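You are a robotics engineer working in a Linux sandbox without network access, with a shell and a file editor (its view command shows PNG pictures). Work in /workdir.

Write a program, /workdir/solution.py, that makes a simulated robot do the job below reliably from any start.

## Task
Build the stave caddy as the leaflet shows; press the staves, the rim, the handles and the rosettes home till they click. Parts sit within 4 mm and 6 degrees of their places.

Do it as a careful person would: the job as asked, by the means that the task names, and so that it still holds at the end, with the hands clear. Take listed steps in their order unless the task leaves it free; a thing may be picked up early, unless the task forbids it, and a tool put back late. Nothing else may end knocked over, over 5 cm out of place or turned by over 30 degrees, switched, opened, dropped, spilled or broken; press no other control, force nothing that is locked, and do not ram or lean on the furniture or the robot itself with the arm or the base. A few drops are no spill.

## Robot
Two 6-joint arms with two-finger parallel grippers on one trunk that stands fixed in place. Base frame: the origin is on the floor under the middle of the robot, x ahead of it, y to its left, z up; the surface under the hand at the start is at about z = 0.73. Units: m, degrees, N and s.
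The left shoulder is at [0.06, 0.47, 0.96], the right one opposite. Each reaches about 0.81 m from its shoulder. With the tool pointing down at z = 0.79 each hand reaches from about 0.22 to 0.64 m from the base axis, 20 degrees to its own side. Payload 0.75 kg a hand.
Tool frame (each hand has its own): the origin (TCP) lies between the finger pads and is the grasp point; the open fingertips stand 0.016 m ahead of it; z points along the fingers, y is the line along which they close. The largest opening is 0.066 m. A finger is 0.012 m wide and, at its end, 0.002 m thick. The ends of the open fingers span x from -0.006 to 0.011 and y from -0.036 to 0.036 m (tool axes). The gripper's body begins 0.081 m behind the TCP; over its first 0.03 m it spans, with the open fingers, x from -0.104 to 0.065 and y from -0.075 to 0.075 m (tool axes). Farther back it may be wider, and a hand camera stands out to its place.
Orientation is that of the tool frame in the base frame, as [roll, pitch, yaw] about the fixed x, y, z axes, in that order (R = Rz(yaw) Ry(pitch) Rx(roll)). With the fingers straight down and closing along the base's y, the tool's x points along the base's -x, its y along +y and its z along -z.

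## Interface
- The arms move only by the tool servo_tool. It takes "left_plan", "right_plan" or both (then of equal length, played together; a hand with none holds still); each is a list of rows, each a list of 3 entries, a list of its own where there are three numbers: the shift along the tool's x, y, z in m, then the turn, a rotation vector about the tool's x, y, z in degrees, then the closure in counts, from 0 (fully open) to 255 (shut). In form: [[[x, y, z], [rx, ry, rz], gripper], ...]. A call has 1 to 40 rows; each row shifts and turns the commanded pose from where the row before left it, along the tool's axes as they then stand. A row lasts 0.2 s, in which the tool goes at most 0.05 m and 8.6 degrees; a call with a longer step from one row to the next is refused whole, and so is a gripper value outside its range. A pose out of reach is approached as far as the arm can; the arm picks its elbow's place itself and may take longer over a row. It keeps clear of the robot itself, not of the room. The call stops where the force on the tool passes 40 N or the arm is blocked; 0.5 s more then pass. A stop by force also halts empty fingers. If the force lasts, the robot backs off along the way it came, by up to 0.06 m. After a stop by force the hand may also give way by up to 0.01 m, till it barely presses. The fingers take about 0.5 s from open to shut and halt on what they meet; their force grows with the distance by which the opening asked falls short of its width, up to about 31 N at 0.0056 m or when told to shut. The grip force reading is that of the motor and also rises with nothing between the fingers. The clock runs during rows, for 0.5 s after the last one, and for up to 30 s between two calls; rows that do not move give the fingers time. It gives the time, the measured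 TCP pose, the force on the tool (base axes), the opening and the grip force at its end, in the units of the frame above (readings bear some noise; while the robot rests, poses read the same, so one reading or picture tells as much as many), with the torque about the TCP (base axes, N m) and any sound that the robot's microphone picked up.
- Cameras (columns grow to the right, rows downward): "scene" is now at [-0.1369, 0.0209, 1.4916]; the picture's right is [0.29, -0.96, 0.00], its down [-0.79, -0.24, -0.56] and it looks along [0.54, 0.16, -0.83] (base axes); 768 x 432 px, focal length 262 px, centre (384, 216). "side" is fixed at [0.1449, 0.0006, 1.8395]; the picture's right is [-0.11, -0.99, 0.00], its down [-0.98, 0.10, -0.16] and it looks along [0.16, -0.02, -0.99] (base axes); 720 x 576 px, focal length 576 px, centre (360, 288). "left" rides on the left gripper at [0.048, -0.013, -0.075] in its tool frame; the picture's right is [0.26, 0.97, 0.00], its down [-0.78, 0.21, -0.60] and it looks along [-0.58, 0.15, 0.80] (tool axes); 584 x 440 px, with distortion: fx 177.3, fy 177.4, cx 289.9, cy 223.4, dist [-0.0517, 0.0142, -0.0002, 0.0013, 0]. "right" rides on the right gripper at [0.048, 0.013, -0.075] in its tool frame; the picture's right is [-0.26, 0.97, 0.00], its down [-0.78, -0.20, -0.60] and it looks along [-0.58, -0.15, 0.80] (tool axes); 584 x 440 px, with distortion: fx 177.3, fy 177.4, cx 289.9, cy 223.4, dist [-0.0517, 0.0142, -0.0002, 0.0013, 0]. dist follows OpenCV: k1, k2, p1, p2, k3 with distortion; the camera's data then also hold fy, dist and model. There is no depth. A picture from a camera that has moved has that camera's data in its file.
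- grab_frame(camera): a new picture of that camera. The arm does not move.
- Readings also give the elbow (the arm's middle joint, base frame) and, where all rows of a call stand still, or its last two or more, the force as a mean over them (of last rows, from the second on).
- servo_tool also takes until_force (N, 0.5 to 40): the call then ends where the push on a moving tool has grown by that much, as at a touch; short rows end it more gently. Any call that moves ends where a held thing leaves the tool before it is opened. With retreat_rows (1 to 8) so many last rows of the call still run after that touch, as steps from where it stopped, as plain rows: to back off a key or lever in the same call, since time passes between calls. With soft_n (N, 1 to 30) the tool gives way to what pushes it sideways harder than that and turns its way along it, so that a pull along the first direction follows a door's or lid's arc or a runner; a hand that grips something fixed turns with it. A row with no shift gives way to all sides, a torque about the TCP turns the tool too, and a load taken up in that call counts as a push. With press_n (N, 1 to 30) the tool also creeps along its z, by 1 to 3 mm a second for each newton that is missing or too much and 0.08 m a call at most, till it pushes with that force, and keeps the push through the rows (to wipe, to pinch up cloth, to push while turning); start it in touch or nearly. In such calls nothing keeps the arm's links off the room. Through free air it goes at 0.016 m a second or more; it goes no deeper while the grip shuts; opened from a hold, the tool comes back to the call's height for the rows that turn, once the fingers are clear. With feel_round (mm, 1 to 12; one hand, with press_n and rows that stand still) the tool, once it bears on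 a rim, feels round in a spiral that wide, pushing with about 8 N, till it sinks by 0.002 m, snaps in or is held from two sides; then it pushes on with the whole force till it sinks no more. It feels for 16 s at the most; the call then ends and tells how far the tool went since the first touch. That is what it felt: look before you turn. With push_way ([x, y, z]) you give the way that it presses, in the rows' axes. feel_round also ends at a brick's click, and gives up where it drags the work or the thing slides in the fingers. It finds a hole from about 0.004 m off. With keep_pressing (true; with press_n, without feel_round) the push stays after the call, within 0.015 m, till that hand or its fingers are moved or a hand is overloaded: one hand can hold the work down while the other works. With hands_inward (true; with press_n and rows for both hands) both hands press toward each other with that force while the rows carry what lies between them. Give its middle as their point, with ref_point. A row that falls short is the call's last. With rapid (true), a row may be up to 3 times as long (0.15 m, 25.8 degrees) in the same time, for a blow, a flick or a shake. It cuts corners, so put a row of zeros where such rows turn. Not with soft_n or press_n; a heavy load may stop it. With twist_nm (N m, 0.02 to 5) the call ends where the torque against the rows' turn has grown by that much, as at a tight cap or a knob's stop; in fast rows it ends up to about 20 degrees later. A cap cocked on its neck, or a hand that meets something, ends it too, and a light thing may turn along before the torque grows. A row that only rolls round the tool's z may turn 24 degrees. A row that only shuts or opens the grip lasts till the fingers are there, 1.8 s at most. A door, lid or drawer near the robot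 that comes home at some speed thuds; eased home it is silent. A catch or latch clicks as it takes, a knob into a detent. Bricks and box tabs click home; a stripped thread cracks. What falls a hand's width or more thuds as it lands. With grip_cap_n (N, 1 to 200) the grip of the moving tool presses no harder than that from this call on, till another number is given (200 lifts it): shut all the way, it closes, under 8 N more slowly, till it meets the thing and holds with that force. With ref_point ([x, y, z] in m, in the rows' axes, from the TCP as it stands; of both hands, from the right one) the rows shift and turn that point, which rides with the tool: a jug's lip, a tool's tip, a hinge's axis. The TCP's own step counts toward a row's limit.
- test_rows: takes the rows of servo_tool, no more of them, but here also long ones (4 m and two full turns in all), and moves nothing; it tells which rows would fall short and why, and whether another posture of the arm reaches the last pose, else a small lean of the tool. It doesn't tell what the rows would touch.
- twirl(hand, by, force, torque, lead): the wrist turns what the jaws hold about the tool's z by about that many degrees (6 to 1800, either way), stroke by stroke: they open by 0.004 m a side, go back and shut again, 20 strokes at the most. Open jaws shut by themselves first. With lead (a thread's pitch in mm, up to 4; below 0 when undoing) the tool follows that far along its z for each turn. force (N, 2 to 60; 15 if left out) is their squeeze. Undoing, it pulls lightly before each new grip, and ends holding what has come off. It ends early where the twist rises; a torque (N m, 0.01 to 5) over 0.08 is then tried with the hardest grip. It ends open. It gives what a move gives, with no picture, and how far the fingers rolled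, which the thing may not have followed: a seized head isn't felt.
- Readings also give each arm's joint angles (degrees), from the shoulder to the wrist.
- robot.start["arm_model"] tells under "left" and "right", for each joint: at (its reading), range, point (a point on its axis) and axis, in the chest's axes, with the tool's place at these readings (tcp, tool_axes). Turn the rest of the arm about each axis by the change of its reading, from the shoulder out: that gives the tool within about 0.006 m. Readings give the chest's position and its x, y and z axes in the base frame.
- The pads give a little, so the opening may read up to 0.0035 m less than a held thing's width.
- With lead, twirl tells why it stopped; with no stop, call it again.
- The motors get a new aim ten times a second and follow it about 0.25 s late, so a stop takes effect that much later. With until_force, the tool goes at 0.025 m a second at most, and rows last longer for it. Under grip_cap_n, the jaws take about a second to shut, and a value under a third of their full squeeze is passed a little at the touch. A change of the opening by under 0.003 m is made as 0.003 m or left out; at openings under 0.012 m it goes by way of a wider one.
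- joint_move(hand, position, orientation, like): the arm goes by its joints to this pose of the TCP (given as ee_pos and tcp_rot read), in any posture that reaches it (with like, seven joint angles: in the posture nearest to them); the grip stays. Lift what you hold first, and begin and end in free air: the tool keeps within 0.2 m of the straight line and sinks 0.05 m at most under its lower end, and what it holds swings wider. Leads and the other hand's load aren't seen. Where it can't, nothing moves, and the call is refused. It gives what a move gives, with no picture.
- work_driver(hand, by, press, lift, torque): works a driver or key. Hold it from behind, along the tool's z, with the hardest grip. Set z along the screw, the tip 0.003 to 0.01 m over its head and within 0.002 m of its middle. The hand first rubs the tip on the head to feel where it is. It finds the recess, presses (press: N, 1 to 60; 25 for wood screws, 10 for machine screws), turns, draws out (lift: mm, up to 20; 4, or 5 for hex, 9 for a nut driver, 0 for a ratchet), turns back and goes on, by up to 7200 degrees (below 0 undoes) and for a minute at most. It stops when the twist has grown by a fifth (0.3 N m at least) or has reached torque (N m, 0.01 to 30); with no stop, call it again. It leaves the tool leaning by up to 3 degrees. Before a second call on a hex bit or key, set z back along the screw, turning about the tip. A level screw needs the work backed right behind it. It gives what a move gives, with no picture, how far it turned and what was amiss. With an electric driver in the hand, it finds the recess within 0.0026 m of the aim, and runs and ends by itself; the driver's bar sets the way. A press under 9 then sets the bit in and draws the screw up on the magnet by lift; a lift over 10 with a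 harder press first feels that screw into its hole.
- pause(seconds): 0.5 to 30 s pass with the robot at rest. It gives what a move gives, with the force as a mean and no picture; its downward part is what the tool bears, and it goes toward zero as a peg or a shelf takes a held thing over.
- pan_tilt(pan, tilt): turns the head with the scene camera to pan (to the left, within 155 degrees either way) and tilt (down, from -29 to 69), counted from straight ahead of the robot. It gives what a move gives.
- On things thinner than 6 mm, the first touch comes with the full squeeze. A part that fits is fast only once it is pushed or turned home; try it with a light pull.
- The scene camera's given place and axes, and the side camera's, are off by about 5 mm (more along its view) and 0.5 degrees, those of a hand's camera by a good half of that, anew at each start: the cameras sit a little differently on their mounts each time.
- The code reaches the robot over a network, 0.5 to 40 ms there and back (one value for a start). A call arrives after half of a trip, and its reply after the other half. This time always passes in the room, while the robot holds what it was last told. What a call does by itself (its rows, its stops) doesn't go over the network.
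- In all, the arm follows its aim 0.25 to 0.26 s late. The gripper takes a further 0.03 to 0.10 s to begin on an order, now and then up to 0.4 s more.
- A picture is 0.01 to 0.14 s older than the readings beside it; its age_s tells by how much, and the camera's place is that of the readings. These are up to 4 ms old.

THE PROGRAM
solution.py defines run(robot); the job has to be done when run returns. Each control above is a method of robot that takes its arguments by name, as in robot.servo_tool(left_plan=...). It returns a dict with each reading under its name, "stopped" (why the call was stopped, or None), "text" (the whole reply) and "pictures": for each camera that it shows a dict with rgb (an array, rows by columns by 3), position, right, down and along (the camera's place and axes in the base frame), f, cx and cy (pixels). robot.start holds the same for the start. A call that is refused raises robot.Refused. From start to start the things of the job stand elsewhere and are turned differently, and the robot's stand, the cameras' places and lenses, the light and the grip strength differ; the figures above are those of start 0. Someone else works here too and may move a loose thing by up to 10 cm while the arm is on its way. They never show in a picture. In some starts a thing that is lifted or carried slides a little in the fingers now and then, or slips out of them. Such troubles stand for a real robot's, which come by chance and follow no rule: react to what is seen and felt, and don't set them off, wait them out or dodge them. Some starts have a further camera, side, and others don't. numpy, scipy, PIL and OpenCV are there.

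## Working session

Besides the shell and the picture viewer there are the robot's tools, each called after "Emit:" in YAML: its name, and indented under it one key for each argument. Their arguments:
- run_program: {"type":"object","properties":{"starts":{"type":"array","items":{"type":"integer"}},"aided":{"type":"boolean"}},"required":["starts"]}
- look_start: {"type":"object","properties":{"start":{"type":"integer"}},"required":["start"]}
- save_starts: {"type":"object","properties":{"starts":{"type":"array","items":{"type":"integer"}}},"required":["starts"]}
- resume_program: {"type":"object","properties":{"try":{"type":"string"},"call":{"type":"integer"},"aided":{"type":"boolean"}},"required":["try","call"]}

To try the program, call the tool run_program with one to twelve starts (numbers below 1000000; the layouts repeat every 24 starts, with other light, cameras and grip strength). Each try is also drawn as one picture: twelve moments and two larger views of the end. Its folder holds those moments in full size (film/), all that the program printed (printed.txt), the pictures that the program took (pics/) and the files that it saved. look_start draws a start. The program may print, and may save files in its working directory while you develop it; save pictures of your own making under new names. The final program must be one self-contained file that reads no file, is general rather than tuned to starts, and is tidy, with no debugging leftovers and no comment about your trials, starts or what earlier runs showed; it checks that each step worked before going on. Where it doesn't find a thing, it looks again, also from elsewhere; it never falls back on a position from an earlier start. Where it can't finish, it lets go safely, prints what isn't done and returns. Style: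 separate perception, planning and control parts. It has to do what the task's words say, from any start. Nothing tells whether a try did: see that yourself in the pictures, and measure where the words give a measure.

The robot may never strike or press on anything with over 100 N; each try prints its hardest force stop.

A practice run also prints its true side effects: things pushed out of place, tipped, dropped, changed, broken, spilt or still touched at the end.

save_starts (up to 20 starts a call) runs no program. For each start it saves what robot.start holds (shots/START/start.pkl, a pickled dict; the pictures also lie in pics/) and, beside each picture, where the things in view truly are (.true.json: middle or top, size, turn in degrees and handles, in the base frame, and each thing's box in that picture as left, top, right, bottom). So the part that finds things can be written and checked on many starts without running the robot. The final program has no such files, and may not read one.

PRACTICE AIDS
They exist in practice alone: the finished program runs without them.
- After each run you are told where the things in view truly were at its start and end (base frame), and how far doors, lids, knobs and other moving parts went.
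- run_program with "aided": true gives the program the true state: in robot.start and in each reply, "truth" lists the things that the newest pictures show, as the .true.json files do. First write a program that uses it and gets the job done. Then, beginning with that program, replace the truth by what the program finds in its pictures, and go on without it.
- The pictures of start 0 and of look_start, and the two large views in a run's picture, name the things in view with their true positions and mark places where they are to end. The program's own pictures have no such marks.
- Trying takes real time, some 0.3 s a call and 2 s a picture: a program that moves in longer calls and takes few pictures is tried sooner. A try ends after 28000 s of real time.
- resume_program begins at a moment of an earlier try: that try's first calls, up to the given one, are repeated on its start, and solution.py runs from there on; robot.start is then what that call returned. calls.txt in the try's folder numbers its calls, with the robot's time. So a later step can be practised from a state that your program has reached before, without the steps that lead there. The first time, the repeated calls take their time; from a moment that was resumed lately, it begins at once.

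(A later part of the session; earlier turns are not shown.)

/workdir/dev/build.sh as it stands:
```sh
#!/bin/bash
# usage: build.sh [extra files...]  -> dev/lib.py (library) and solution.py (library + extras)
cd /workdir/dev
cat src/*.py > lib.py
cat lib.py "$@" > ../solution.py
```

```bash
cd /workdir/dev; cat src/49_fallen.py src/50_control.py; cat devlog.py e30.py e31.py
```

```text
def woodiness(view):
    """How much each pixel has the colour of a stave, from 0 to 1."""
    if "wood" not in view.cache:
        red, green, blue = np.moveaxis(np.log(view.rgb + 15), -1, 0)
        view.cache["wood"] = np.clip((red - blue - 0.25) / 0.2, 0, 1) * np.clip((2 * green - red - blue) / 0.08 + 0.8, 0, 1)
    return view.cache["wood"]


def lying_pose(middle, axis):
    across = unit(np.cross(UP, axis))
    return pose(middle, np.column_stack([axis, across, np.cross(axis, across)]))


def lying_guesses(view, middle, half, count=5):
    """Poses at which the view may show a lying stave: two edges with wood between them, which do not run on."""
    chart, maps = Chart(middle, half, TRAY + 0.012, 1.5 * MM), []
    wood, yaws = chart.of(view, woodiness(view)), np.arange(0, 180, 4)

    def mean_along(layer, yaw, aside, near=0.0, far=0.042):
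        line = chart.stencil(lambda x, y: (near <= abs(x)) * (abs(x) < far) * np.clip(1 - abs(y - aside) / chart.cell, 0, 1), 0.07, yaw)
        return cv2.filter2D(layer, -1, line / line.sum(), borderType=cv2.BORDER_CONSTANT)

    for yaw in yaws:
        edges = edge_strength(view, chart.points, heading(yaw))[0].astype(np.float32)
        sides, beyond = (np.array([mean_along(edges, yaw, side * STAVE_RADIUS, *span) for side in (-1, 1)])
                         for span in ((), (0.054, 0.068)))
        maps.append((0.7 * sides.min(0) + 0.3 * sides.mean(0) - 0.3 * np.maximum(beyond.min(0), 0)) * mean_along(wood, yaw, 0))
    best, which, found = np.max(maps, 0), np.argmax(maps, 0), []
    while len(found) < count and best.max() > 0.12:
        cell = np.unravel_index(best.argmax(), best.shape)
        found.append(flat_pose(*chart.points[cell], yaws[which[cell]]))
        best[(np.abs(apply(inverse(found[-1]), chart.points)) < (0.05, 0.008, 1)).all(-1)] = 0
    return found


def stave_signs(view, middles, axes):
    """Signs, each from 0 to 1, that staves have these middles and axes, and the share of each stave that is in view."""
    middles, axes = middles[:, None], axes[:, None]
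    centres = middles + np.r_[-53, -42:43:7, 53][:, None] * MM * axes
    sight, clear = middles - view.eye, view.shows(centres)
    side = unit(np.cross(axes, sight))
    core, left, right = (np.log(view.read(view.project(centres + aside * MM * side)) + 15) for aside in (0, -3.3, 3.3))
    steps, pairs = np.linalg.norm(np.diff(core, axis=1), axis=-1), clear[:, 1:] & clear[:, :-1]

    def mean(values, shown=clear[:, 1:-1]):
        return (values * shown).sum(-1) / np.maximum(shown.sum(-1), 1)

    sides = mean(*cord_edges(view, centres[:, 1:-1], axes, STAVE_RADIUS))
    out = np.array([[-1], [-1], [1], [1]]) * axes
    tips = middles + STAVE_LENGTH / 2 * out + 1.3 * MM * np.array([[-1], [1], [-1], [1]]) * side
    tips -= 2.5 * MM * np.cross(side, axes) * np.sign((out * sight).sum(-1, keepdims=True))
    outline = 0.6 * sides.min(0) + 0.2 * sides.mean(0) + 0.2 * mean(*edge_strength(view, tips, side))
    wood = mean(view.read(view.project(centres[:, 1:-1]), woodiness(view)))
    rounded = mean(np.clip((core - (left + right) / 2).mean(-1)[:, 1:-1] / 0.12 + 0.3, 0, 1))
    even = mean(1 / (1 + (steps[:, 1:-1] / 0.15) ** 2), pairs[:, 1:-1])
    ending = np.where(pairs[:, [0, -1]], np.minimum(steps[:, [0, -1]] / 0.3, 1), 0.5).min(1)
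    return outline, wood, rounded, even, ending, clear[:, 1:-1].mean(1)


def stave_likeness(views, middles, axes):
    """How much the views show staves with these middles and axes; about 0.4 for a real one."""
    signs = np.array([stave_signs(view, middles, axes) for view in views])
    shares = signs[:, -1:]
    outline, *others = (signs[:, :-1] * shares).sum(0) / np.maximum(shares.sum(0), 0.6 * len(views))
    return outline * np.prod(0.3 + 0.7 * np.array(others), 0)


def fit_lying_stave(views, guess, rises=range(-16, 41, 4), slides=range(-20, 21, 4)):
    """The pose of a lying or leaning stave, and its likeness, from a guess that suits the first view.

    Each end may be higher by one of the rises, and the whole may be farther along by one of the slides (mm).
    """
    ends = apply(guess, np.outer((-1, 1), (0.045, 0, 0)))
    rays = (ends - views[0].eye) / (ends - views[0].eye)[:, 2:]
    trials = np.array(list(itertools.product(rises, rises, slides))) * MM
    tips = ends + trials[:, :2, None] * rays
    axes = unit(tips[:, 1] - tips[:, 0])
    middles = tips.mean(1) + trials[:, 2:] * axes
    best = stave_likeness(views, middles, axes).argmax()
    start = lying_pose(middles[best], axes[best])

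    def staves(changes):
        return apply(start, changes[:, :3] * MM), unit(np.insert(changes[:, 3:], 0, 48, axis=1)) @ start[:3, :3].T

    change, likeness = climb(lambda changes: stave_likeness(views, *staves(changes)), np.zeros(5), (2.5, 1.5, 1.5, 1.5, 1.5), 4)
    return lying_pose(*np.squeeze(staves(change[None]))), likeness

# ======================================================================================
# Control
# ======================================================================================

STIFFNESS = np.array([43.0, 265.0, 227.0, 10.4, 37.0, 10.4])
# How far each joint's aim lies beyond the joint while it turns down (first row) or up;
# for the shoulder, per metre of reach.
TRAILS = np.array([[-0.28, -4.05, -0.85, -0.08, -0.12, -0.23], [0.28, -0.95, -0.18, 0.12, 0.0, 0.24]])
TRAIL_SPREAD = np.array([0.3, 0.55, 0.5, 0.35, 0.45, 0.35])
AIM_LOW, AIM_HIGH = np.array([[-174, -100, 16, -174, -100, -174], [174, 69.5, 176, 174, 125.5, 174]])
OPEN = 66 * MM


def closure_for(width):
    return int(round(np.clip(255 * (1 - width / OPEN), 0, 255)))


class Arm:
    """Drives one arm to true poses, allowing for the sag and the friction of its soft joints."""

    def __init__(self, robot, name):
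        self.robot, self.name, self.chain = robot, name, Chain(name)
        self.closure, self.clicks, self.hooking = 0, 0, None
        self.load, self.load_bodies, self.taken_at = np.eye(4), [cuboid(0, 0, 0, 0)], None
        self.take(robot.start)
        self.assume(self.joints)
        self.trails, self.run_up, self.adrift = TRAILS.copy(), np.zeros(6), True

    def take(self, reply):
        rotation = Rotation.from_euler("xyz", reply[self.name + "_tcp_rot"], degrees=True).as_matrix()
        self.joints = self.chain.solve(pose(reply[self.name + "_ee_pos"], rotation))
        self.width = reply[self.name + "_width"]
        self.force = np.array(reply[self.name + "_wrist_force"], float)
        self.reply = reply
        self.listen(reply)

    def listen(self, reply):
        self.clicks += sum(str(reply.get("heard")).count(sound) for sound in ("snap", "click"))

    def assume(self, aim):
        """Takes it that the robot's command stands at these joint aims."""
        self.aim, self.command = np.array(aim), self.chain.forward(aim)
        self.goal, self.trail = self.joints.copy(), aim - self.joints
        self.strain, self.side_push = np.zeros(6), np.zeros(3)

    @property
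    def tool(self):
        return self.chain.true_pose(self.joints)

    @property
    def target(self):
        return self.chain.true_pose(self.goal)

    @property
    def holds(self):
        """Whether something keeps the fingers apart, or has been hooked between them at their present closure."""
        return self.closure == self.hooking or self.width > OPEN * (1 - self.closure / 255) + 2.5 * MM

    def at(self, point):
        """Where a point of the tool is."""
        return apply(self.tool, point)

    def overhang(self):
        """How far below the TCP a held part may reach."""
        corners = apply(self.load, np.vstack(self.load_bodies)) if self.holds else np.zeros((1, 3))
        return np.linalg.norm(corners[:, ::2], axis=1).max()

    def loading(self, q):
        """Scale of each joint's trail: the shoulder's grows with the reach."""
        wrist = self.chain.links(q)[1][4]
        return np.array([1, np.linalg.norm((wrist - self.chain.shoulder)[:2]), 1, 1, 1, 1])

    def at_rest(self, q):
        """The aims that hold the joints at q."""
        return q + self.trails.mean(0) * self.loading(q)

    def jump(self, tool):
        """Goes to a pose by the joints, after which the robot's aim is known exactly."""
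        q = self.at_rest(self.chain.joints_for(tool))
        aim = self.chain.forward(q)
        angles = Rotation.from_matrix(aim[:3, :3]).as_euler("xyz", degrees=True)
        self.take(self.robot.joint_move(hand=self.name, position=aim[:3, 3].tolist(), orientation=angles.tolist(),
                                        like=np.insert(q, 2, 0.0).tolist()))
        self.assume(q)
        self.adrift = False

    def rows_to(self, aim, eased):
        """Rows that take the robot's command to these joint aims; eased rows slow down towards the end."""
        aim = np.clip(aim, AIM_LOW, AIM_HIGH)
        start, end = self.command, self.chain.forward(aim)
        distance, angle = gap(start, end)
        count = int(max(distance / 0.047, angle / 8.2)) + 1
        shares = list(np.arange(1, count + 1) / count)
        while eased and (1 - ([0] + shares)[-2]) * (distance + angle * 2 * MM) > 1.5 * MM:
            shares.insert(-1, (1 + ([0] + shares)[-2]) / 2)
        rows = []
        for share in shares:
            step = inverse(self.command) @ blend(start, end, share)
            shift, turn = np.round(step[:3, 3], 4), np.round(to_rotvec(step[:3, :3]), 2)
            rows.append([shift.tolist(), turn.tolist(), self.closure])
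            self.command = self.command @ pose(shift, from_rotvec(turn))
        self.aim = aim
        return rows

    def send(self, aims, rest=1, **options):
        """Plays these joint aims as rows and waits for some rows more."""
        rows = [row for k, aim in enumerate(aims) for row in self.rows_to(aim, k == len(aims) - 1)]
        rows += [[[0, 0, 0], [0, 0, 0], self.closure]] * rest
        for first in range(0, len(rows), 40):
            self.take(self.robot.servo_tool(**{self.name + "_plan": rows[first:first + 40]}, **options))
            if "left the tool" in str(self.reply["stopped"]):
                self.hooking = None
            if self.reply["stopped"] or "out of reach" in self.reply["text"]:
                self.assume(self.joints + self.trail)
                self.adrift = True
                raise Trouble("the %s arm was stopped: %s" % (self.name, self.reply["stopped"] or "out of reach"))

    def aims_along(self, waypoints, stride):
        """Joint aims for straight lines through the waypoints, each ahead of its joint by the trail."""
        aims, start = [], self.target
        self.run_up = np.zeros(6)
        for end in waypoints:
            distance, angle = gap(start, end)
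            count = int(max(distance / stride, angle / 7.5)) + 1
            for k in range(count):
                q = self.chain.joints_for(blend(start, end, (k + 1) / count))
                step = q - self.goal
                self.run_up = np.where(step * self.run_up > 0, self.run_up + step, step)
                wanted = np.where(step > 0, self.trails[1], self.trails[0]) * self.loading(q)
                self.trail = self.trail + (wanted - self.trail) * np.clip(np.abs(self.run_up) / 0.05 - 0.5, 0, 1)
                self.goal = q
                aims.append(q + self.trail)
            start = end
        return aims

    def move(self, *waypoints, stride=0.04, rest=1, free=True):
        """Moves through the waypoints; in free air, learns the trails from where it has got to."""
        self.send(self.aims_along(waypoints, stride), rest)
        if free:
            self.goal, self.trail = self.joints.copy(), self.aim - self.joints
            loading = self.loading(self.goal)
            surprise = np.clip(self.trail / loading - self.trails, -1, 1) * np.clip(2 * loading, 0, 1) ** 4
            self.trails += 0.35 * surprise * [self.run_up < -0.07, self.run_up > 0.07]
            self.adrift |= (np.abs(self.trails - TRAILS) > 1.4 * TRAIL_SPREAD).any()
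            self.trails = np.clip(self.trails, TRAILS - TRAIL_SPREAD, TRAILS + TRAIL_SPREAD)

    def travel(self, tool, height, width=None):
        """Rises to a height, crosses over without winding up the wrist, and comes down to a pose."""
        start, end = (shifted(m, max(height - m[2, 3], 0) * UP) for m in (self.target, tool))
        if self.adrift:
            note("RESYNC", self.name, (self.trails - TRAILS).ravel())
            self.move(start, free=False)
            with contextlib.suppress(self.robot.Refused):
                self.jump(start)
        first, last = self.chain.solve(start), self.chain.solve(end)
        count = int(np.abs(last - first).max() / 20) + 1
        over = [pose(blend(start, end, share)[:3, 3], self.chain.forward(first + share * (last - first))[:3, :3])
                for share in np.arange(1, count) / count]
        if width is not None:
            if gap(start, self.target)[0] > MM:
                self.move(start, rest=0, free=False)
            self.closure = closure_for(width)
        self.move(start, *over, end, tool)

    def settle(self, tool, point=(0, 0, 0), within=0.7 * MM, tries=5):
        """Moves until a point of the tool is where this pose puts it."""
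        for _ in range(tries):
            distance = np.linalg.norm(self.at(point) - apply(tool, point))
            if distance < within and gap(self.tool, tool)[1] < 0.7:
                break
            self.move(tool, stride=0.01)

    def grip(self, width):
        self.closure, self.hooking = closure_for(width), None
        self.send([], rest=4)

    def bear(self, tool, point, newtons, stride=0.008):
        """Takes a point of the tool to a place, at whatever height it bears, and pushes it down there.

        The aims trail as on a way down, and are strained beyond the joints so that the push is
        straight; what the point then misses sideways is made up for in the next push.
        """
        place = apply(tool, point)
        tool, start = shifted(tool, UP * (self.at(point) - place)), self.target
        self.goal = self.chain.joints_for(shifted(start, (tool[2, 3] - start[2, 3] + 2 * MM) * UP))
        aims = np.array(self.aims_along([tool], stride))
        aims = np.vstack([aims, aims[-1]])
        levers = self.chain.levers(self.goal + self.chain.offsets, place)
        strain = np.degrees(levers @ (self.side_push - newtons * UP) / STIFFNESS)
        if not self.strain.any():
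            aims = np.vstack([aims, aims[-1], aims[-1]])
        strains, self.strain = np.linspace(self.strain, strain, len(aims) + 1)[1:], strain
        self.send(aims + strains)
        miss = (place - self.at(point)) * [1, 1, 0]
        wanted = self.side_push + 0.6 * np.linalg.solve(levers.T / STIFFNESS @ levers, miss) * [1, 1, 0]
        axes = spin(2, bearing(place - self.chain.shoulder))
        self.side_push = axes @ np.clip(wanted @ axes, -6, 6)

    def relax(self):
        """Stops pushing and stays where it is."""
        aim = self.at_rest(self.joints)
        self.send(np.linspace(self.aim, aim, 3)[1:])
        self.assume(aim)

    def press(self, tool, point, most, lowest, highest=np.inf):
        """Pushes down at a pose, harder and harder, until a click.

        It ends without one at the most force, when the point has sunk below the lowest height,
        or when a fair push leaves it above the highest.
        """
        clicks = self.clicks
        pushed = []  # dev
        for newtons in np.arange(6, most + 13, 3.5):
            self.bear(tool, point, newtons)
            pushed.append((newtons, *((self.at(point) - apply(tool, point)) / MM).round(1), round(self.force[2], 1)))  # dev
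            height = self.at(point)[2]
            if self.clicks > clicks or height < lowest or self.force[2] > (most if height < highest else 9):
                break
        note("press", len(pushed), np.array(pushed[0]), np.array(pushed[-1]), self.clicks - clicks)
        self.relax()

    def rise(self, height, stride=0.012):
        self.move(shifted(self.target, height * UP), stride=stride, free=False)

    def past_load(self, view):
        """The view without what the held part hides."""
        return view.behind([apply(self.tool @ self.load, body) for body in self.load_bodies if self.holds])

    def look(self):
        reply = self.robot.grab_frame(camera=self.name)
        self.listen(reply)
        view = View(reply["pictures"][self.name], self.tool @ self.chain.mount(), self.joints.copy(), self.width)
        mask_fingers(view, self.chain.mount())
        if not self.holds:
            mask_platform(view)
        return view

# ---------------- development harness (not part of the final program) ----------------
import pickle, time, os, traceback
np.set_printoptions(suppress=True, linewidth=200, precision=2)
LOG = open("log.txt", "w")
REC = dict(calls=[], views=[], notes=[])
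def log(*a):
    print("[%d]" % Spy.n, *a, file=LOG); LOG.flush()
class Spy:
    n = 0
    truth = {}
    def __init__(self, robot):
        self.r = robot; self.start = robot.start; self.Refused = robot.Refused
        Spy.truth = robot.start.get("truth"); Spy.last_truth = Spy.truth
    def __getattr__(self, name):
        def call(**kw):
            r = getattr(self.r, name)(**kw); Spy.n += 1
            if r.get("truth") and name == "grab_frame": Spy.last_truth = r["truth"]
            REC["calls"].append((Spy.n, name, {k: v for k, v in kw.items() if not k.endswith("_plan")}, {k: v for k, v in r.items() if k not in ("pictures",)}))
            extra = [l for l in r.get("text", "").split("\n") if l and not l.startswith(("left_", "right_", "time_s", "chest", "head pan", "right joints", "left joints", "stops so far")) and l.strip()]
            if name != "grab_frame" and extra: log("   >>", " | ".join(extra)[:300])
            return r
        return call
_look, _send = Arm.look, Arm.send
def look(self, *a, **k):
    v = _look(self, *a, **k); v.n = Spy.n; v.truth = Spy.last_truth
    REC["views"].append(dict(n=Spy.n, hand=self.name, joints=v.joints, width=v.width, camera=v.camera, offsets=self.chain.offsets.copy(), mount=self.chain.mount_error.copy(), truth=Spy.last_truth))
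    return v
def send(self, aims, *a, **k):
    try: _send(self, aims, *a, **k)
    finally: REC["notes"].append(("send", Spy.n, self.name, np.array(aims), self.aim.copy(), self.joints.copy(), self.goal.copy(), self.trail.copy(), self.trails.copy(), None, self.force.copy(), self.width))
Arm.look, Arm.send = look, send
def save_rec(): pickle.dump(REC, open("rec.pkl", "wb"))
def things(name, truth=None): return [t for t in (truth or Spy.last_truth or []) if name in t["name"]]

def checkpoint(job, tag):
    log("checkpoint", tag)
    if tag != "ready": job = copy.copy(job); job.table_views = []; job.records = []; job.outlines = {}
    class P(pickle.Pickler):
        def persistent_id(self, o): return "robot" if isinstance(o, Spy) else None
        def reducer_override(self, o):
            if isinstance(o, View): return (View.__new__, (View,), {k: ({} if k == "cache" else v.astype(np.uint8) if k in ("rgb", "free") else v) for k, v in o.__dict__.items()})
            return NotImplemented
    import sys, types
    m = sys.modules.setdefault(__name__, types.ModuleType(__name__)); m.__dict__.update({k: v for k, v in globals().items() if isinstance(v, type)})
    with open("ck_%d.pkl" % Spy.n, "wb") as f: P(f).dump(job)
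def restore(robot, path):
    class U(pickle.Unpickler):
        def persistent_load(self, i): return robot
        def find_class(self, m, n): return globals()[n] if n in globals() and isinstance(globals()[n], type) and not m.startswith(("numpy", "scipy")) else super().find_class(m, n)
    Spy.n = int(path.split("_")[-1][:-4])
    job = U(open(path, "rb")).load()
    for _, v in getattr(job, "table_views", []): v.rgb, v.free = v.rgb.astype(np.float32), v.free.astype(np.float32)
    fresh = Job(robot)
    for o, f in ((job, fresh), (job.left, fresh.left), (job.right, fresh.right)):
        for k, v in f.__dict__.items(): o.__dict__.setdefault(k, v)
    return job

def state(a, tag=""):
    T = a.tool; r = a.reply
    log(tag, "p", T[:3, 3] * 1000, "err", (T - a.target)[:3, 3] * 1000, "F", a.force, "w", round(a.width * 1000, 1), "side", a.side_push[:2])
def observe(arm, c, d=0.2, z=0.83):
    out = bearing(c - arm.chain.shoulder)
    for lean in range(70, 0, -3):
        T = pose(np.array([c[0], c[1], z]) - d * heading(out), hand_down(out, lean))
        if arm.chain.margin(T) > 0: break
    log("observer lean", lean)
    arm.move(shifted(T, [0, 0, 0.05]), T)
def guarded(f):
    def run(robot):
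        robot = Spy(robot)
        try: f(robot)
        except SystemError: log('END')
        except Exception:
            log(traceback.format_exc()); print(traceback.format_exc()[-120:])
        finally: save_rec()
    return run
def note(*w): log(*[round(float(x), 3) if isinstance(x, (float, np.floating)) else np.array(x) if isinstance(x, list) else x for x in w])
def _trouble(self, *a): Exception.__init__(self, *a); log("TROUBLE", *a)
Trouble.__init__ = _trouble
_sits = Job.band_sits
def band_sits(self, arm):
    r = _sits(self, arm)
    on = [t for t in things("band") if np.linalg.norm(t["centre"][:2] - self.places["base"][:2, 3]) < 0.04]
    if (on or Spy.truth) and things("base"):
        good = len(on) == self.layers + 1 and all(t["tilt"] < 4 and np.linalg.norm(np.subtract(t["centre"], things("base")[0]["centre"])[:2]) < 0.004 for t in on) and max(t["centre"][2] for t in on) < self.layer_height(1)
        log("TRUTH", r, good, [(t["centre"], t["yaw"], t["tilt"]) for t in on[-1:]] if not good else "")
        if not good and len(on) > self.layers: checkpoint(self, "hung")
    return r
Job.band_sits = band_sits
_ck = checkpoint
def checkpoint(job, tag):
    if tag != "low": _ck(job, tag)
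_back = Job.back_off
def back_off(self, arm):
    _back(self, arm); checkpoint(self, "trouble")
Job.back_off = back_off
_lay = Job.lay_pad
def lay_pad(self): checkpoint(self, "centred"); _lay(self); checkpoint(self, "pad")
Job.lay_pad = lay_pad
_rim = Job.fit_on_rim
def fit_on_rim(self): _rim(self); checkpoint(self, "rim")
Job.fit_on_rim = fit_on_rim
def lying(): return [(t["centre"], t["yaw"], t["tilt"]) for t in things("stave") if t["centre"][2] < 0.78 or t["tilt"] > 5]
_seek = Job.seek_stave
def seek_stave(self):
    checkpoint(self, "seek")
    try: return _seek(self)
    finally:
        b = things("base"); log("TRUTH lying", lying(), "offset", b and self.places["base"][:2, 3] - b[0]["centre"][:2])
Job.seek_stave = seek_stave
run = guarded(run)

DROP = [None]
_rows_to = Arm.rows_to
def rows_to(self, aim, eased):
    rows = _rows_to(self, aim, eased)
    if DROP[0] is not None and self.closure == 255:
        for row in rows:
            DROP[0] -= 1
            if DROP[0] < 0: row[2] = 190
        if DROP[0] < 0:
            log("DROPPING at", self.command[:3, 3]); DROP[0] = None; self.closure = 190
    return rows
Arm.rows_to = rows_to
_set = Job.set_staves
def set_staves(self):
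    rng = np.random.default_rng(int(abs(self.places["rack"][0, 3]) * 1e7)); done = set(); _put = Job.put_stave
    slots = [rng.integers(0, 3), rng.integers(3, 7), rng.integers(7, 10)]
    def put_stave(self, arm):
        if self.slot in slots and self.slot not in done:
            done.add(self.slot); DROP[0] = int(rng.integers(2, 20)); log("INJECT", self.slot, DROP[0])
        try: _put(self, arm)
        finally: DROP[0] = None
    Job.put_stave = put_stave
    _set(self); log("STAVES DONE"); raise Trouble("test over")
Job.set_staves = set_staves
```

```bash
cd /workdir/dev; cat src/60_plan.py; cat off.py; cat mres.sh
```

```text
# ======================================================================================
# Planning
# ======================================================================================

SAFE_HEIGHT, TOP_HEIGHT = 0.875, 0.91
FINGERTIP = 16.6 * MM
# Cross-sections of a finger: z, the span of x, and the span of y from its inner face (mm).
FINGER_SECTIONS = np.array([(16.6, -6, 6, 0, 2), (5, -7, 10, 0, 7), (-10, -12, 14, 2, 14), (-26, -18, 18, 4, 22),
                            (-45, -25, 27, 6, 30), (-65, -30, 27, 6, 42)])
# The gripper's rail, its camera and what stands out behind: spans of x, y and z (mm).
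BODY_BOXES = [((-30, 30), (-75, 75), (-111, -81)), ((0, 68), (-36, 36), (-120, -72)),
              ((-104, 0), (-36, 36), (-120, -81)), ((-45, 45), (-45, 45), (-220, -120))]


@functools.lru_cache(None)
def hand_points(width):
    """Points on the surface of a hand with this opening, in the tool frame."""
    points = []
    for z in np.r_[np.linspace(16.6, -14, 9), -20, -26, -35, -45, -55, -65]:
        x0, x1, y0, y1 = (np.interp(-z, -FINGER_SECTIONS[:, 0], column) for column in FINGER_SECTIONS.T[1:])
        ring = [(x0, y0), (x0, (y0 + y1) / 2), (0.5 * x0, y1), (0, y1), (0.5 * x1, y1), (x1, (y0 + y1) / 2), (x1, y0), (0, y0)]
        points += [(x, side * (y + width / MM / 2), z) for x, y in ring for side in (-1, 1)]
    for box in BODY_BOXES:
        points += itertools.product(*(np.linspace(low, high, int((high - low) / 16) + 2) for low, high in box))
    return np.array(points) * MM


class Block:
    """Something to keep clear of: an upright prism with rounded corners, hollow if it has a wall."""

    def __init__(self, place, half, top, radius=0.0, wall=None):
        self.inward, self.half, self.top, self.radius, self.wall = inverse(place), half, top, radius, wall

    def distance(self, points):
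        local = apply(self.inward, points)
        aside = box_distance(local[..., 0], local[..., 1], *self.half, self.radius)
        if self.wall:
            aside = np.abs(aside + self.wall / 2) - self.wall / 2
        above = points[..., 2] - self.top
        return np.hypot(np.maximum(aside, 0), np.maximum(above, 0)) + np.minimum(np.maximum(aside, above), 0)


def post(point, radius, top):
    return Block(pose(point), (radius, radius), top, radius)


def surroundings(place):
    """Things as high as a band, which may lie anywhere at some distance from a place."""
    return Block(levelled(place, 0), (1, 1), TRAY + BAND_HEIGHT, 1, 0.9)


PLATFORM = Block(pose(), (PLATFORM_EDGE, 0.7), 0.845)


def clearance(tool, width, blocks):
    points = apply(tool, hand_points(width))
    return min(block.distance(points).min() for block in [PLATFORM, *blocks])


def ease(chain, tool, width, blocks=(), lift=0.0):
    """How well a pose suits the arm, also when lifted: up to 1 with reach and room to spare, below 0 without."""
    reach = min(chain.margin(tool), chain.margin(shifted(tool, lift * UP)), 10) / 10
    if reach < -1:
        return reach - 10
    room = min(clearance(tool, width, blocks) / (6 * MM), 1)
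    return 0.8 * min(reach, room) + 0.1 * (reach + room)


def best_transfer(chain, grips, width, starts, ends):
    """The easiest way to take a part from one place to another.

    grips are tool poses in the part's frame, each with a price. starts and ends each hold the part's
    poses that are as good as one another, the blocks there and the lift needed.
    Returns the ease, the grip and the part's poses at the start and at the end.
    """
    plans = []
    for grip, price in grips:
        chosen = [max(((ease(chain, place @ grip, width, blocks, lift) - 0.05 * twist(chain, place @ grip), place)
                       for place in places), key=lambda choice: choice[0]) for places, blocks, lift in (starts, ends)]
        eases = [choice[0] for choice in chosen]
        plans.append((0.8 * min(eases) + 0.1 * sum(eases) - price, grip, chosen[0][1], chosen[1][1]))
    return max(plans, key=lambda plan: plan[0])


def twist(chain, tool):
    """How far the wrist is rolled, in quarter turns."""
    return np.abs(chain.solve(tool)[[3, 5]]).sum() / 90


def either_way(place):
    return [place, place @ flat_pose(0, 0, 0, 180)]


def any_way(place):
    return [place @ flat_pose(0, 0, 0, yaw) for yaw in range(0, 360, 10)]


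def grip_at(place, rotation, point):
    """The tool pose with this rotation that has a point of the tool at a place."""
    return pose(place - rotation @ point, rotation)


def lowest_corner(lean):
    """The fingertips' lowest point in a hand that leans."""
    return np.array([6 * MM * np.clip(lean / 3, -1, 1), 0, FINGERTIP])


def viewpoint(chain, target, distance, turn=0.0, lean=0.0, side=0.0, floor=SAFE_HEIGHT):
    """A tool pose from which the camera has the target in its clear view; None if there is none."""
    out = bearing(target - chain.shoulder)
    for back, extra in itertools.product((0, 0.03, 0.06, 0.1), sorted(range(-32, 60, 4), key=lambda e: abs(e - 1))):
        rotation = from_rotvec(side * heading(out)) @ hand_down(out + turn, lean + extra, out)
        eye = target - (distance + back) * rotation @ unit([-0.1, 0, 1])
        tool = pose(eye - rotation @ chain.mount()[:3, 3], rotation)
        if tool[2, 3] > floor and eye[0] > 0.2 and chain.margin(tool) > 3:
            return tool
    return None


def work_spot(points, room, base):
    """Where both arms reach the base best, a spot farther out for turning it on the way, and a clearing behind."""
    labels, _ = ndimage.label(room > 0.04)
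    own = labels == labels.ravel()[np.linalg.norm((points - base[:3, 3])[..., :2], axis=-1).argmin()]

    def nearest(ideal, wanted):
        cost = np.linalg.norm(points[..., :2] - ideal, axis=-1) + 3 * np.maximum(wanted - room, 0) + ~own
        return flat_pose(*points.reshape(-1, 3)[cost.argmin(), :2], BASE_TOP, -10)

    spot = nearest((0.31, -0.02), 0.072)
    return spot, nearest(spot[:2, 3] + (0.09, 0), 0.088), levelled(nearest(spot[:2, 3] + (0.17, 0), 0.06), TABLE)[:3, 3]


def plan_haul(chain, start, end):
    """Merit, grip and opening for hauling the base by two fingertips set into two of its holes."""
    plans = []
    for (a, b), lean in itertools.product(itertools.permutations(STAVE_HOLES, 2), (41, 36, 31)):
        width = round(np.linalg.norm(b - a) - 2 * MM, 4)
        if 0.03 < width < 0.06:
            grip = grip_at((a + b) / 2, hand_down(bearing(b - a) - 90, lean), lowest_corner(lean))
            tools = [blend(start, end, share) @ grip for share in (0, 0.5, 1)]
            worst = min(ease(chain, tool, width, lift=0.03) for tool in tools)
            price = (41 - lean) / 40 + 0.3 * (width < 0.05) + 0.1 * max(twist(chain, tool) for tool in tools)
            plans.append((min(worst, 0.6) - price, grip, width))
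    return max(plans, key=lambda plan: plan[0])


def pad_grips(shifts=(0, -12, 12, -24, 24), leans=range(-30, 31, 6)):
    """Grips across the pad's width, with the fingertips just above its underside."""
    return [(grip_at(np.array([x, 0, 3]) * MM, hand_down(0, lean), lowest_corner(lean)), abs(lean) / 150 + abs(x) / 100)
            for x in shifts for lean in leans]


def roomier_place(chain, pad, blocks):
    """A pose near by to which the pad can be slid, and at which it can be gripped."""
    def merit(change):
        end = moved(pad, change)
        swept = np.vstack([apply(blend(pad, end, share), PAD_CORE[0]) for share in (0.5, 1)])
        room = min(block.distance(swept).min() for block in blocks)
        easy = max(ease(chain, place @ grip, OPEN, blocks, 0.06) for place in either_way(end) for grip, _ in pad_grips([0], (-18, 0, 18)))
        return min(easy, 0.9) + min(room / 0.01 - 1, 0) - np.hypot(*change[:2]) / 200 - abs(change[2]) / 150

    return moved(pad, max(itertools.product((0, 25, 50, 75), range(-60, 61, 30), range(-60, 61, 30)), key=merit))


def plan_slide(chain, start, end, blocks):
    """Grip, opening and lean for sliding the pad from one pose to another with both fingertips on its top."""
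    def merit(plan):
        grip, width, _ = plan
        return 20 * width + sum(min(ease(chain, place @ grip, width, blocks, 0.03), 0.7) - 0.15 * twist(chain, place @ grip)
                                for place in (start, end))

    return max(((grip_at(PAD_THICKNESS * UP, hand_down(yaw, lean), lowest_corner(lean)), width, lean)
                for yaw in range(0, 360, 15) for lean in range(-40, 21, 10) for width in (0.02, 0.032, 0.044)), key=merit)


def band_grips(shifts):
    """Grips of a band's long wall that come between two staves and have its nearer end under the camera."""
    return [(grip_at(np.array([x + shift, 48, -1]) * MM, hand_down(yaw, lean), lowest_corner(lean) * [0.5, 0, 1]), abs(lean) / 100)
            for x, yaw in ((-18, 0), (18, 180)) for shift in shifts for lean in range(-32, 41, 8)]


def plan_hooking(chain, band, blocks, ends):
    """best_transfer for a band, with reach left for rolling the hand about the gripped wall.

    A tilted band is taken by its higher long wall, and rather towards its lower end.
    """
    def plan(place):
        grips = [(grip, price - min(chain.margin(place @ about_wall(12) @ grip), 0) / 10 + 80 * place[2, 0] * grip[0, 3])
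                 for grip, price in band_grips((0, -4, 4) if tilt_of(band) > 4 else [0])]
        return best_transfer(chain, grips, 0.022, ([place], blocks, 0.1), ends)

    return max((plan(place) for place in either_way(band) if place[2, 1] > -0.15), key=lambda found: found[0])


def rim_grips():
    """Grips across a bar of the rim, rather a long one, with the fingertips just above its underside."""
    return [(grip_at(np.array([x, y, -9]) * MM, hand_down(yaw + back, lean), lowest_corner(lean)), abs(lean) / 100 + price)
            for x, y, yaw, price in ((0, 40.5, 0, 0), (56, 0, 90, 0.5)) for back in (0, 180) for lean in range(-32, 41, 8)]


def handle_grips():
    """Grips of a handle's faces, with the fingertips just above its underside."""
    return [(grip_at(4 * MM * UP, hand_down(0, lean), lowest_corner(lean)), abs(lean) / 100) for lean in range(-24, 33, 8)]


def rosette_grips():
    """Grips across a rosette's petals."""
    return [(grip_at((ROSETTE_PIN + 3 * MM) * UP, hand_down(0, lean), lowest_corner(lean) * [0.5, 0, 1]), abs(lean) / 100)
            for lean in range(-24, 33, 8)]


def tipped_grips():
    """Grips from above across the petals of a rosette that has tipped over."""
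    return [(grip_at(16 * MM * UP, spin(1, -ROSETTE_TIPPED) @ hand_down(yaw, lean), (0, 0, FINGERTIP - 6 * MM)), abs(lean) / 100)
            for yaw in (0, 180) for lean in range(-16, 33, 8)]


def level_ways(place):
    """The turns of a round part about its axis at which the fingers close on it horizontally."""
    return [way for way in any_way(place) if abs(way[2, 1]) < 0.1]


def handy_places(chain, part, spots, grips, width, blocks):
    """The best few of the poses at which a part can be laid down on these spots, for taking it by one of these grips."""
    places = [pose(spot, spin(2, yaw) @ part[:3, :3]) for spot in spots for yaw in range(0, 360, 45)]
    return sorted(places, key=lambda place: -max(ease(chain, way @ grip, width, blocks, 0.06) - price
                                                 for way in level_ways(place) for grip, price in grips))[:8]


def stave_grip(chain, stations):
    """Tool poses, with one lean, for holding a stave by its top; stations hold top, opening, blocks and lift."""
    plans = []
    for lean in range(10, 46, 5):
        chosen = []
        for top, width, blocks, lift in stations:
            tools = [(pose(top - 5 * MM * UP, hand_down(bearing(top - chain.shoulder) + turn, lean)), abs(turn) / 150)
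                     for turn in range(-36, 37, 9)]
            chosen.append(max(((ease(chain, tool, width, blocks, lift) - price, tool) for tool, price in tools),
                              key=lambda choice: choice[0]))
        plans.append((min(choice[0] for choice in chosen) - abs(lean - 15) / 100, [choice[1] for choice in chosen]))
    return max(plans, key=lambda plan: plan[0])


def lying_grip(along, lean, yaw=0):
    """A grip across a lying stave, before the fingertips have gone down beside it."""
    return grip_at(np.array([along, 0, 0.5]) * MM, hand_down(yaw, lean), lowest_corner(lean))


def end_grips():
    """Grips of a lying stave's top from beyond it, by which the hand can stand it up."""
    return [(lying_grip(along, lean), (lean + 39) / 80 + (38 - along) / 60) for along in (38, 32) for lean in (-39, -35, -31)]


def cross_grips():
    """Grips anywhere along a lying stave, rather near its middle."""
    return [(lying_grip(along, lean, yaw), abs(lean) / 150 + abs(along) / 300)
            for along in range(-39, 40, 13) for lean in range(-30, 31, 15) for yaw in (0, 180)]


def stave_beds(chain, spots, blocks):
    """The best few of the poses at which a stave can be laid down on these spots, for taking it by its top."""
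    def merit(place):
        room = min(block.distance(apply(place, STAVE_AXIS)).min() for block in blocks)
        return min(room / 0.02, 1) + 0.5 * max(ease(chain, way @ end_grips()[1][0], 0.02, blocks, 0.1) for way in either_way(place))

    return sorted((flat_pose(*spot + STAVE_RADIUS * UP, yaw) for spot in spots for yaw in range(0, 180, 20)), key=merit)[-3:]


def easiest(chain, tools, width, blocks=(), lift=0.06):
    """Of some tool poses, the one that suits the arm best."""
    return max(tools, key=lambda tool: ease(chain, tool, width, blocks, lift) - 0.15 * twist(chain, tool))


def holding_pose(chain, top, load, blocks):
    """The tool pose for holding a stave upright with its top at a place."""
    tools = [flat_pose(*top - STAVE_LENGTH * UP, yaw) @ inverse(load) for yaw in range(0, 360, 9)]
    return easiest(chain, tools, 0.02, blocks, 0.11)


def tapping_pose(chain, point, blocks):
    """The tool pose for pressing on a point with the shut fingertips, and the point of the tool that presses."""
    out = bearing(point - chain.shoulder)
    plans = []
    for turn, lean in itertools.product(range(-60, 61, 15), range(0, 41, 8)):
        tip = lowest_corner(lean) * [0.6, 0, 1]
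        tool = grip_at(point, hand_down(out + turn, lean), tip)
        easy = ease(chain, shifted(tool, 6 * MM * UP), 0.0, blocks, 0.03)
        plans.append((easy - 0.15 * twist(chain, tool) - lean / 150, tool, tip))
    return max(plans, key=lambda plan: plan[0])[1:]
from lib import *
import pickle,json,glob,os,time
np.set_printoptions(suppress=True,linewidth=220,precision=2)
def rundir(r): return r if os.path.isdir(r) else sorted(glob.glob(f'/workdir/runs/{r}*'))[0]
import functools
@functools.lru_cache(64)
def rec(r):
    R=pickle.load(open(rundir(r)+'/rec.pkl','rb'))
    for h in ('left','right'):
        fs=sorted((f for f in glob.glob(f'{rundir(r)}/pics/*_{h}.png') if not os.path.basename(f).startswith('000')),key=lambda f:int(os.path.basename(f).split('_')[0]))
        vs=[d for d in R['views'] if d['hand']==h]
        for d,f in zip(vs[::-1],fs[::-1]): d['file']=f
    return R
LENS=dict(f=177.3,fy=177.4,cx=289.9,cy=223.4,dist=[-0.0517,0.0142,-0.0002,0.0013,0])
import geo
_p=geo.start(0)['pictures']['right']; LENS={k:_p[k] for k in LENS}
def chain_of(d):
    ch=Chain(d['hand']); ch.offsets=d['offsets']; ch.mount_error=d['mount']; return ch
def load(r,d,ch=None):
    rgb=cv2.imread(d['file'])[...,::-1]
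    ch=ch or chain_of(d)
    v=View(dict(LENS,rgb=rgb),ch.true_pose(d['joints'])@ch.mount(),d['joints'],d['width']); mask_fingers(v,ch.mount()); (d["width"]>0.06 and mask_platform(v)); v.n=d['n']; v.truth=d.get('truth'); v.chain=ch; v.hand=d['hand']
    return v
def getview(r,n,ch=None): return load(r,[d for d in rec(r)['views'] if d['n']==n][0],ch)
def bgr(v): return np.ascontiguousarray(np.clip(v.rgb if hasattr(v,'rgb') else v,0,255).astype(np.uint8)[...,::-1])
def draw(v,pts=(),scale=2,colour=(0,255,0),im=None,r=1):
    if im is None: im=cv2.resize(bgr(v),None,fx=scale,fy=scale,interpolation=cv2.INTER_CUBIC)
    for u in v.project(np.asarray(pts).reshape(-1,3)) if len(pts) else []:
        if np.abs(u).max()<2000: cv2.circle(im,tuple(int(round(c*16)) for c in (u+0.5)*scale-0.5),r*16,colour,-1,cv2.LINE_AA,4)
    return im
def ortho(v,frame,hx,hy,res=0.25e-3):
    xs=np.arange(-hx,hx,res)+res/2; ys=np.arange(-hy,hy,res)+res/2
    P=np.stack(np.broadcast_arrays(xs[None,:],-ys[:,None],0.),-1)
    u=v.project(apply(frame,P)).astype(np.float32)
    return cv2.remap(bgr(v),u,None,cv2.INTER_CUBIC)
from mont import mont
def things(name,truth): return [t for t in truth or [] if name in t['name']]
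import lib as _lib
class _U(pickle.Unpickler):
    def persistent_load(self,i): return None
    def find_class(self,m,n): return getattr(_lib,n) if hasattr(_lib,n) and isinstance(getattr(_lib,n),type) and not m.startswith(('numpy','scipy')) else super().find_class(m,n)
def ck(r,n): return _U(open(rundir(r)+'/ck_%d.pkl'%n,'rb')).load()
#!/bin/bash
# usage: mres.sh "CASES list" [extra scripts]
cd /workdir/dev; echo "CASES = $1" > ckname.py; shift; ./build.sh devlog.py ckname.py "$@" multi.py && python -c "import lib"
```

```bash
cd /workdir/dev; ./build.sh devlog.py e30.py; ls /workdir/runs/080_start136/pics/*.png | sed 's/.*\///;s/.png//' | tail -90 | tr '\n' ' '
```

```text
804_left 806_left 808_left 810_left 812_left 814_left 816_left 818_left 820_left 823_left 825_left 827_left 832_left 834_left 836_left 838_left 840_left 842_left 844_left 846_left 848_left 850_left 852_left 854_left 856_left 858_left 860_left 862_left 864_left 866_left 869_left 871_left 873_left 875_left 877_left 879_left 881_left 883_left 888_left 890_left 892_left 894_left 896_left 898_left 900_left 902_left 904_left 906_left 908_left 910_left 912_left 914_left 916_left 919_left 921_left 923_left 925_left 927_left 929_left 931_left 933_left 935_left 937_left 939_left 944_left 946_left 948_left 950_left 952_left 954_left 956_left 958_left 960_left 962_left 964_left 966_left 969_left 971_left 973_left 975_left 977_left 979_left 981_left 983_left 985_left 987_left 989_left 991_left 993_left 995_left 
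```

```bash
cd /workdir/dev; cat mont.py; cat > /tmp/m.py <<'EOF'
import cv2,numpy as np
d='/workdir/runs/080_start136/pics/'
ims=[cv2.imread(d+'%d_left.png'%n) for n in (944,946,948,950,952,954)]
cv2.imwrite('/workdir/v/a.png',np.vstack([np.hstack(ims[:3]),np.hstack(ims[3:])]))
EOF
python /tmp/m.py; sed -n 1,110p src/44_bands.py
```

```text
import sys, cv2, numpy as np, os
def mont(files, out, cols=3, scale=1.0, crop=None):
    ims=[]
    for f in files:
        im=cv2.imread(f) if isinstance(f,str) else f
        if crop: im=im[crop[1]:crop[3],crop[0]:crop[2]]
        im=cv2.resize(im,None,fx=scale,fy=scale,interpolation=cv2.INTER_CUBIC if scale>1 else cv2.INTER_AREA)
        if isinstance(f,str): cv2.putText(im,os.path.basename(f)[:-4],(4,14),0,0.5,(0,255,255),1)
        ims.append(im)
    H=max(i.shape[0] for i in ims); W=max(i.shape[1] for i in ims)
    ims=[cv2.copyMakeBorder(i,0,H-i.shape[0]+2,0,W-i.shape[1]+2,0) for i in ims]
    while len(ims)%cols: ims.append(np.zeros_like(ims[0]))
    cv2.imwrite(out,np.vstack([np.hstack(ims[i:i+cols]) for i in range(0,len(ims),cols)]))
if __name__=='__main__':
    import argparse
    a=argparse.ArgumentParser(); a.add_argument('files',nargs='+'); a.add_argument('-o',default='/workdir/v/a.png'); a.add_argument('-c',type=int,default=3); a.add_argument('-s',type=float,default=1); a.add_argument('--crop',type=int,nargs=4)
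    a=a.parse_args(); mont(a.files,a.o,a.c,a.s,a.crop)


def ring_line(half_x, half_y, radius, step):
    """Points and tangents along a rectangle with rounded corners."""
    points, tangents = [], []
    for angle, (out, along) in zip((0, 90, 180, 270), itertools.cycle([(half_x, half_y), (half_y, half_x)])):
        straight = np.linspace(radius - along, along - radius, int(2 * along / step))
        points += [out * heading(angle) + s * heading(angle + 90) for s in straight]
        points.append((out - radius) * heading(angle) + (along - radius) * heading(angle + 90) + radius * heading(angle + 45))
        tangents += [heading(angle + 90)] * len(straight) + [heading(angle + 135)]
    return np.array(points), np.array(tangents)


BAND_LINE = ring_line(*BAND_HALF, BAND_CORNER, 3.5 * MM)


def band_wall(places, eye):
    """Middle points and tangents of a band's wall, and the offsets to its outline as seen from the eye."""
    axes, origins = np.swapaxes(places[..., :3, :3], -1, -2), places[..., None, :3, 3]
    centres, tangents, up = (BAND_LINE[0] + BAND_HEIGHT / 2 * UP) @ axes + origins, BAND_LINE[1] @ axes, axes[..., 2:, :]
    side = unit(np.cross(tangents, centres - eye))
    return centres, tangents, 3 * MM * side + 5.2 * MM * np.sign((side * up).sum(-1, keepdims=True)) * up


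def band_outline(place, eye):
    """Points and tangents of both outlines of a band's wall."""
    centres, tangents, offsets = band_wall(place, eye)
    return np.vstack([centres + offsets, centres - offsets]), np.vstack([tangents, tangents])


def band_relief(view, places):
    """How clearly the wall of a band at each of these poses stands out from both its sides (0 to 1)."""
    if "relief" not in view.cache:
        light = cv2.GaussianBlur(np.log(view.rgb + 25), (0, 0), 0.8)
        grey = light.mean(2, keepdims=True)
        view.cache["relief"] = np.dstack([0.6 * grey + 1.5 * (light - grey), 0.5 * roughness(view)]).astype(np.float32)
    centres, tangents, offsets = band_wall(places, view.eye)
    beyond = offsets + 3 * MM * unit(np.cross(tangents, np.cross(offsets, tangents)))
    pixels = view.project(np.array([centres + beyond, centres - beyond, centres + 0.55 * offsets, centres - 0.55 * offsets]))
    looks = view.read(pixels, view.cache["relief"])
    looks = ndimage.uniform_filter1d(looks, 3, axis=-2, mode="wrap")
    contrast = np.linalg.norm(looks[:2, None] - looks[2:], axis=-1).min((0, 1))
    shown = (view.read(pixels, view.free) > 0.99).all(0)
    return (shown * contrast / (contrast + 0.15)).sum(-1) / np.maximum(shown.sum(-1), 0.5 * shown.shape[-1])


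def roughness(view):
    """How busy the picture is about each pixel, from 0 to 1."""
    if "rough" not in view.cache:
        light = cv2.GaussianBlur(np.log(view.rgb + 25), (0, 0), 0.8)
        slope = np.hypot(cv2.Sobel(light, cv2.CV_32F, 1, 0), cv2.Sobel(light, cv2.CV_32F, 0, 1)).mean(2) / 8
        view.cache["rough"] = cv2.GaussianBlur(slope / (slope + 0.04), (0, 0), 1.0)
    return view.cache["rough"]


def band_guesses(view, middle, half, z):
    """Poses of rings that are as large as a band and rougher than what is about them."""
    chart = Chart(middle, half, z + 0.6 * BAND_HEIGHT, 2 * MM)
    shown = view.shows(chart.points)
    if not shown.any():
        return []
    layer = chart.of(view, roughness(view))
    layer = shown * (layer - np.median(layer[shown]))

    def paint(x, y):
        beyond = box_distance(x, y, *BAND_HALF, BAND_CORNER)
        wall, inside, outside = np.abs(beyond) < 4 * MM, np.abs(beyond + 20 * MM) < 6 * MM, np.abs(beyond - 16 * MM) < 4 * MM
        return wall / wall.sum() - 0.7 * inside / inside.sum() - 0.3 * outside / outside.sum()

    found = chart.matches(layer, paint, 0.1, np.arange(0, 180, 4), 6, 0.06)
    return [flat_pose(x, y, z, yaw) for x, y, yaw, score in found if score > 0.16]


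def fit_band(views, place):
    """The pose of a band that lies flat, from a guess, and how well its outline and relief bear it out."""
    def relief(trials):
        places = np.array([moved(place, trial) for trial in trials])
        return np.mean([band_relief(view, places) for view in views], 0)

    start, best = climb(relief, np.zeros(3), (4, 4, 2.5), 3)
    change, marks = fit_outline(views, lambda c, eye: band_outline(moved(place, start + c), eye), (2, 2, 1.5), reaches=(3, 2, 1.5))
    return moved(place, start + change), (support(marks) + best) / 2


def band_contrast(view, places):
    """How clearly the colour changes across the outline of a band at each of these poses (0 to 1)."""
    if "hue" not in view.cache:
        light = cv2.GaussianBlur(np.log(view.rgb + 25), (0, 0), 1.0)
        view.cache["hue"] = 4 * light - 3.7 * light.mean(2, keepdims=True)
    centres, tangents, offsets = band_wall(places, view.eye)
    across = 1.5 * MM * unit(np.cross(tangents, np.cross(offsets, tangents)))
    pixels = view.project(centres + np.multiply.outer([1, -1], [offsets - across, offsets + across]))
    hues, shown = view.read(pixels, view.cache["hue"]), (view.read(pixels, view.free) > 0.99).all(1)
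    changes = ndimage.uniform_filter1d((hues[:, 0] - hues[:, 1]) * shown[..., None], 5, axis=-2, mode="wrap")
    contrast = np.linalg.norm(changes, axis=-1)
    return (contrast / (contrast + 0.15) * shown).sum((0, -1)) / np.maximum(shown.sum((0, -1)), 0.6 * shown.shape[-1])


def about_wall(roll):
    """The turn about the gripped wall, in a band's frame, that raises the opposite wall."""
    pivot = np.array([0, BAND_HALF[1], BAND_HEIGHT / 2])
    return pose(pivot, spin(0, -roll)) @ pose(-pivot)


def sight_held_band(views, tools, load):
    """The pose in the tool frame of a band that may have slid, swung or drooped in the fingers, and its contrast."""
    def slid(trial):
        return nudged(np.eye(4), (trial[0], 0, trial[1], 0, trial[2], 0)) @ load @ about_wall(-trial[3])

    def score(trials):
```

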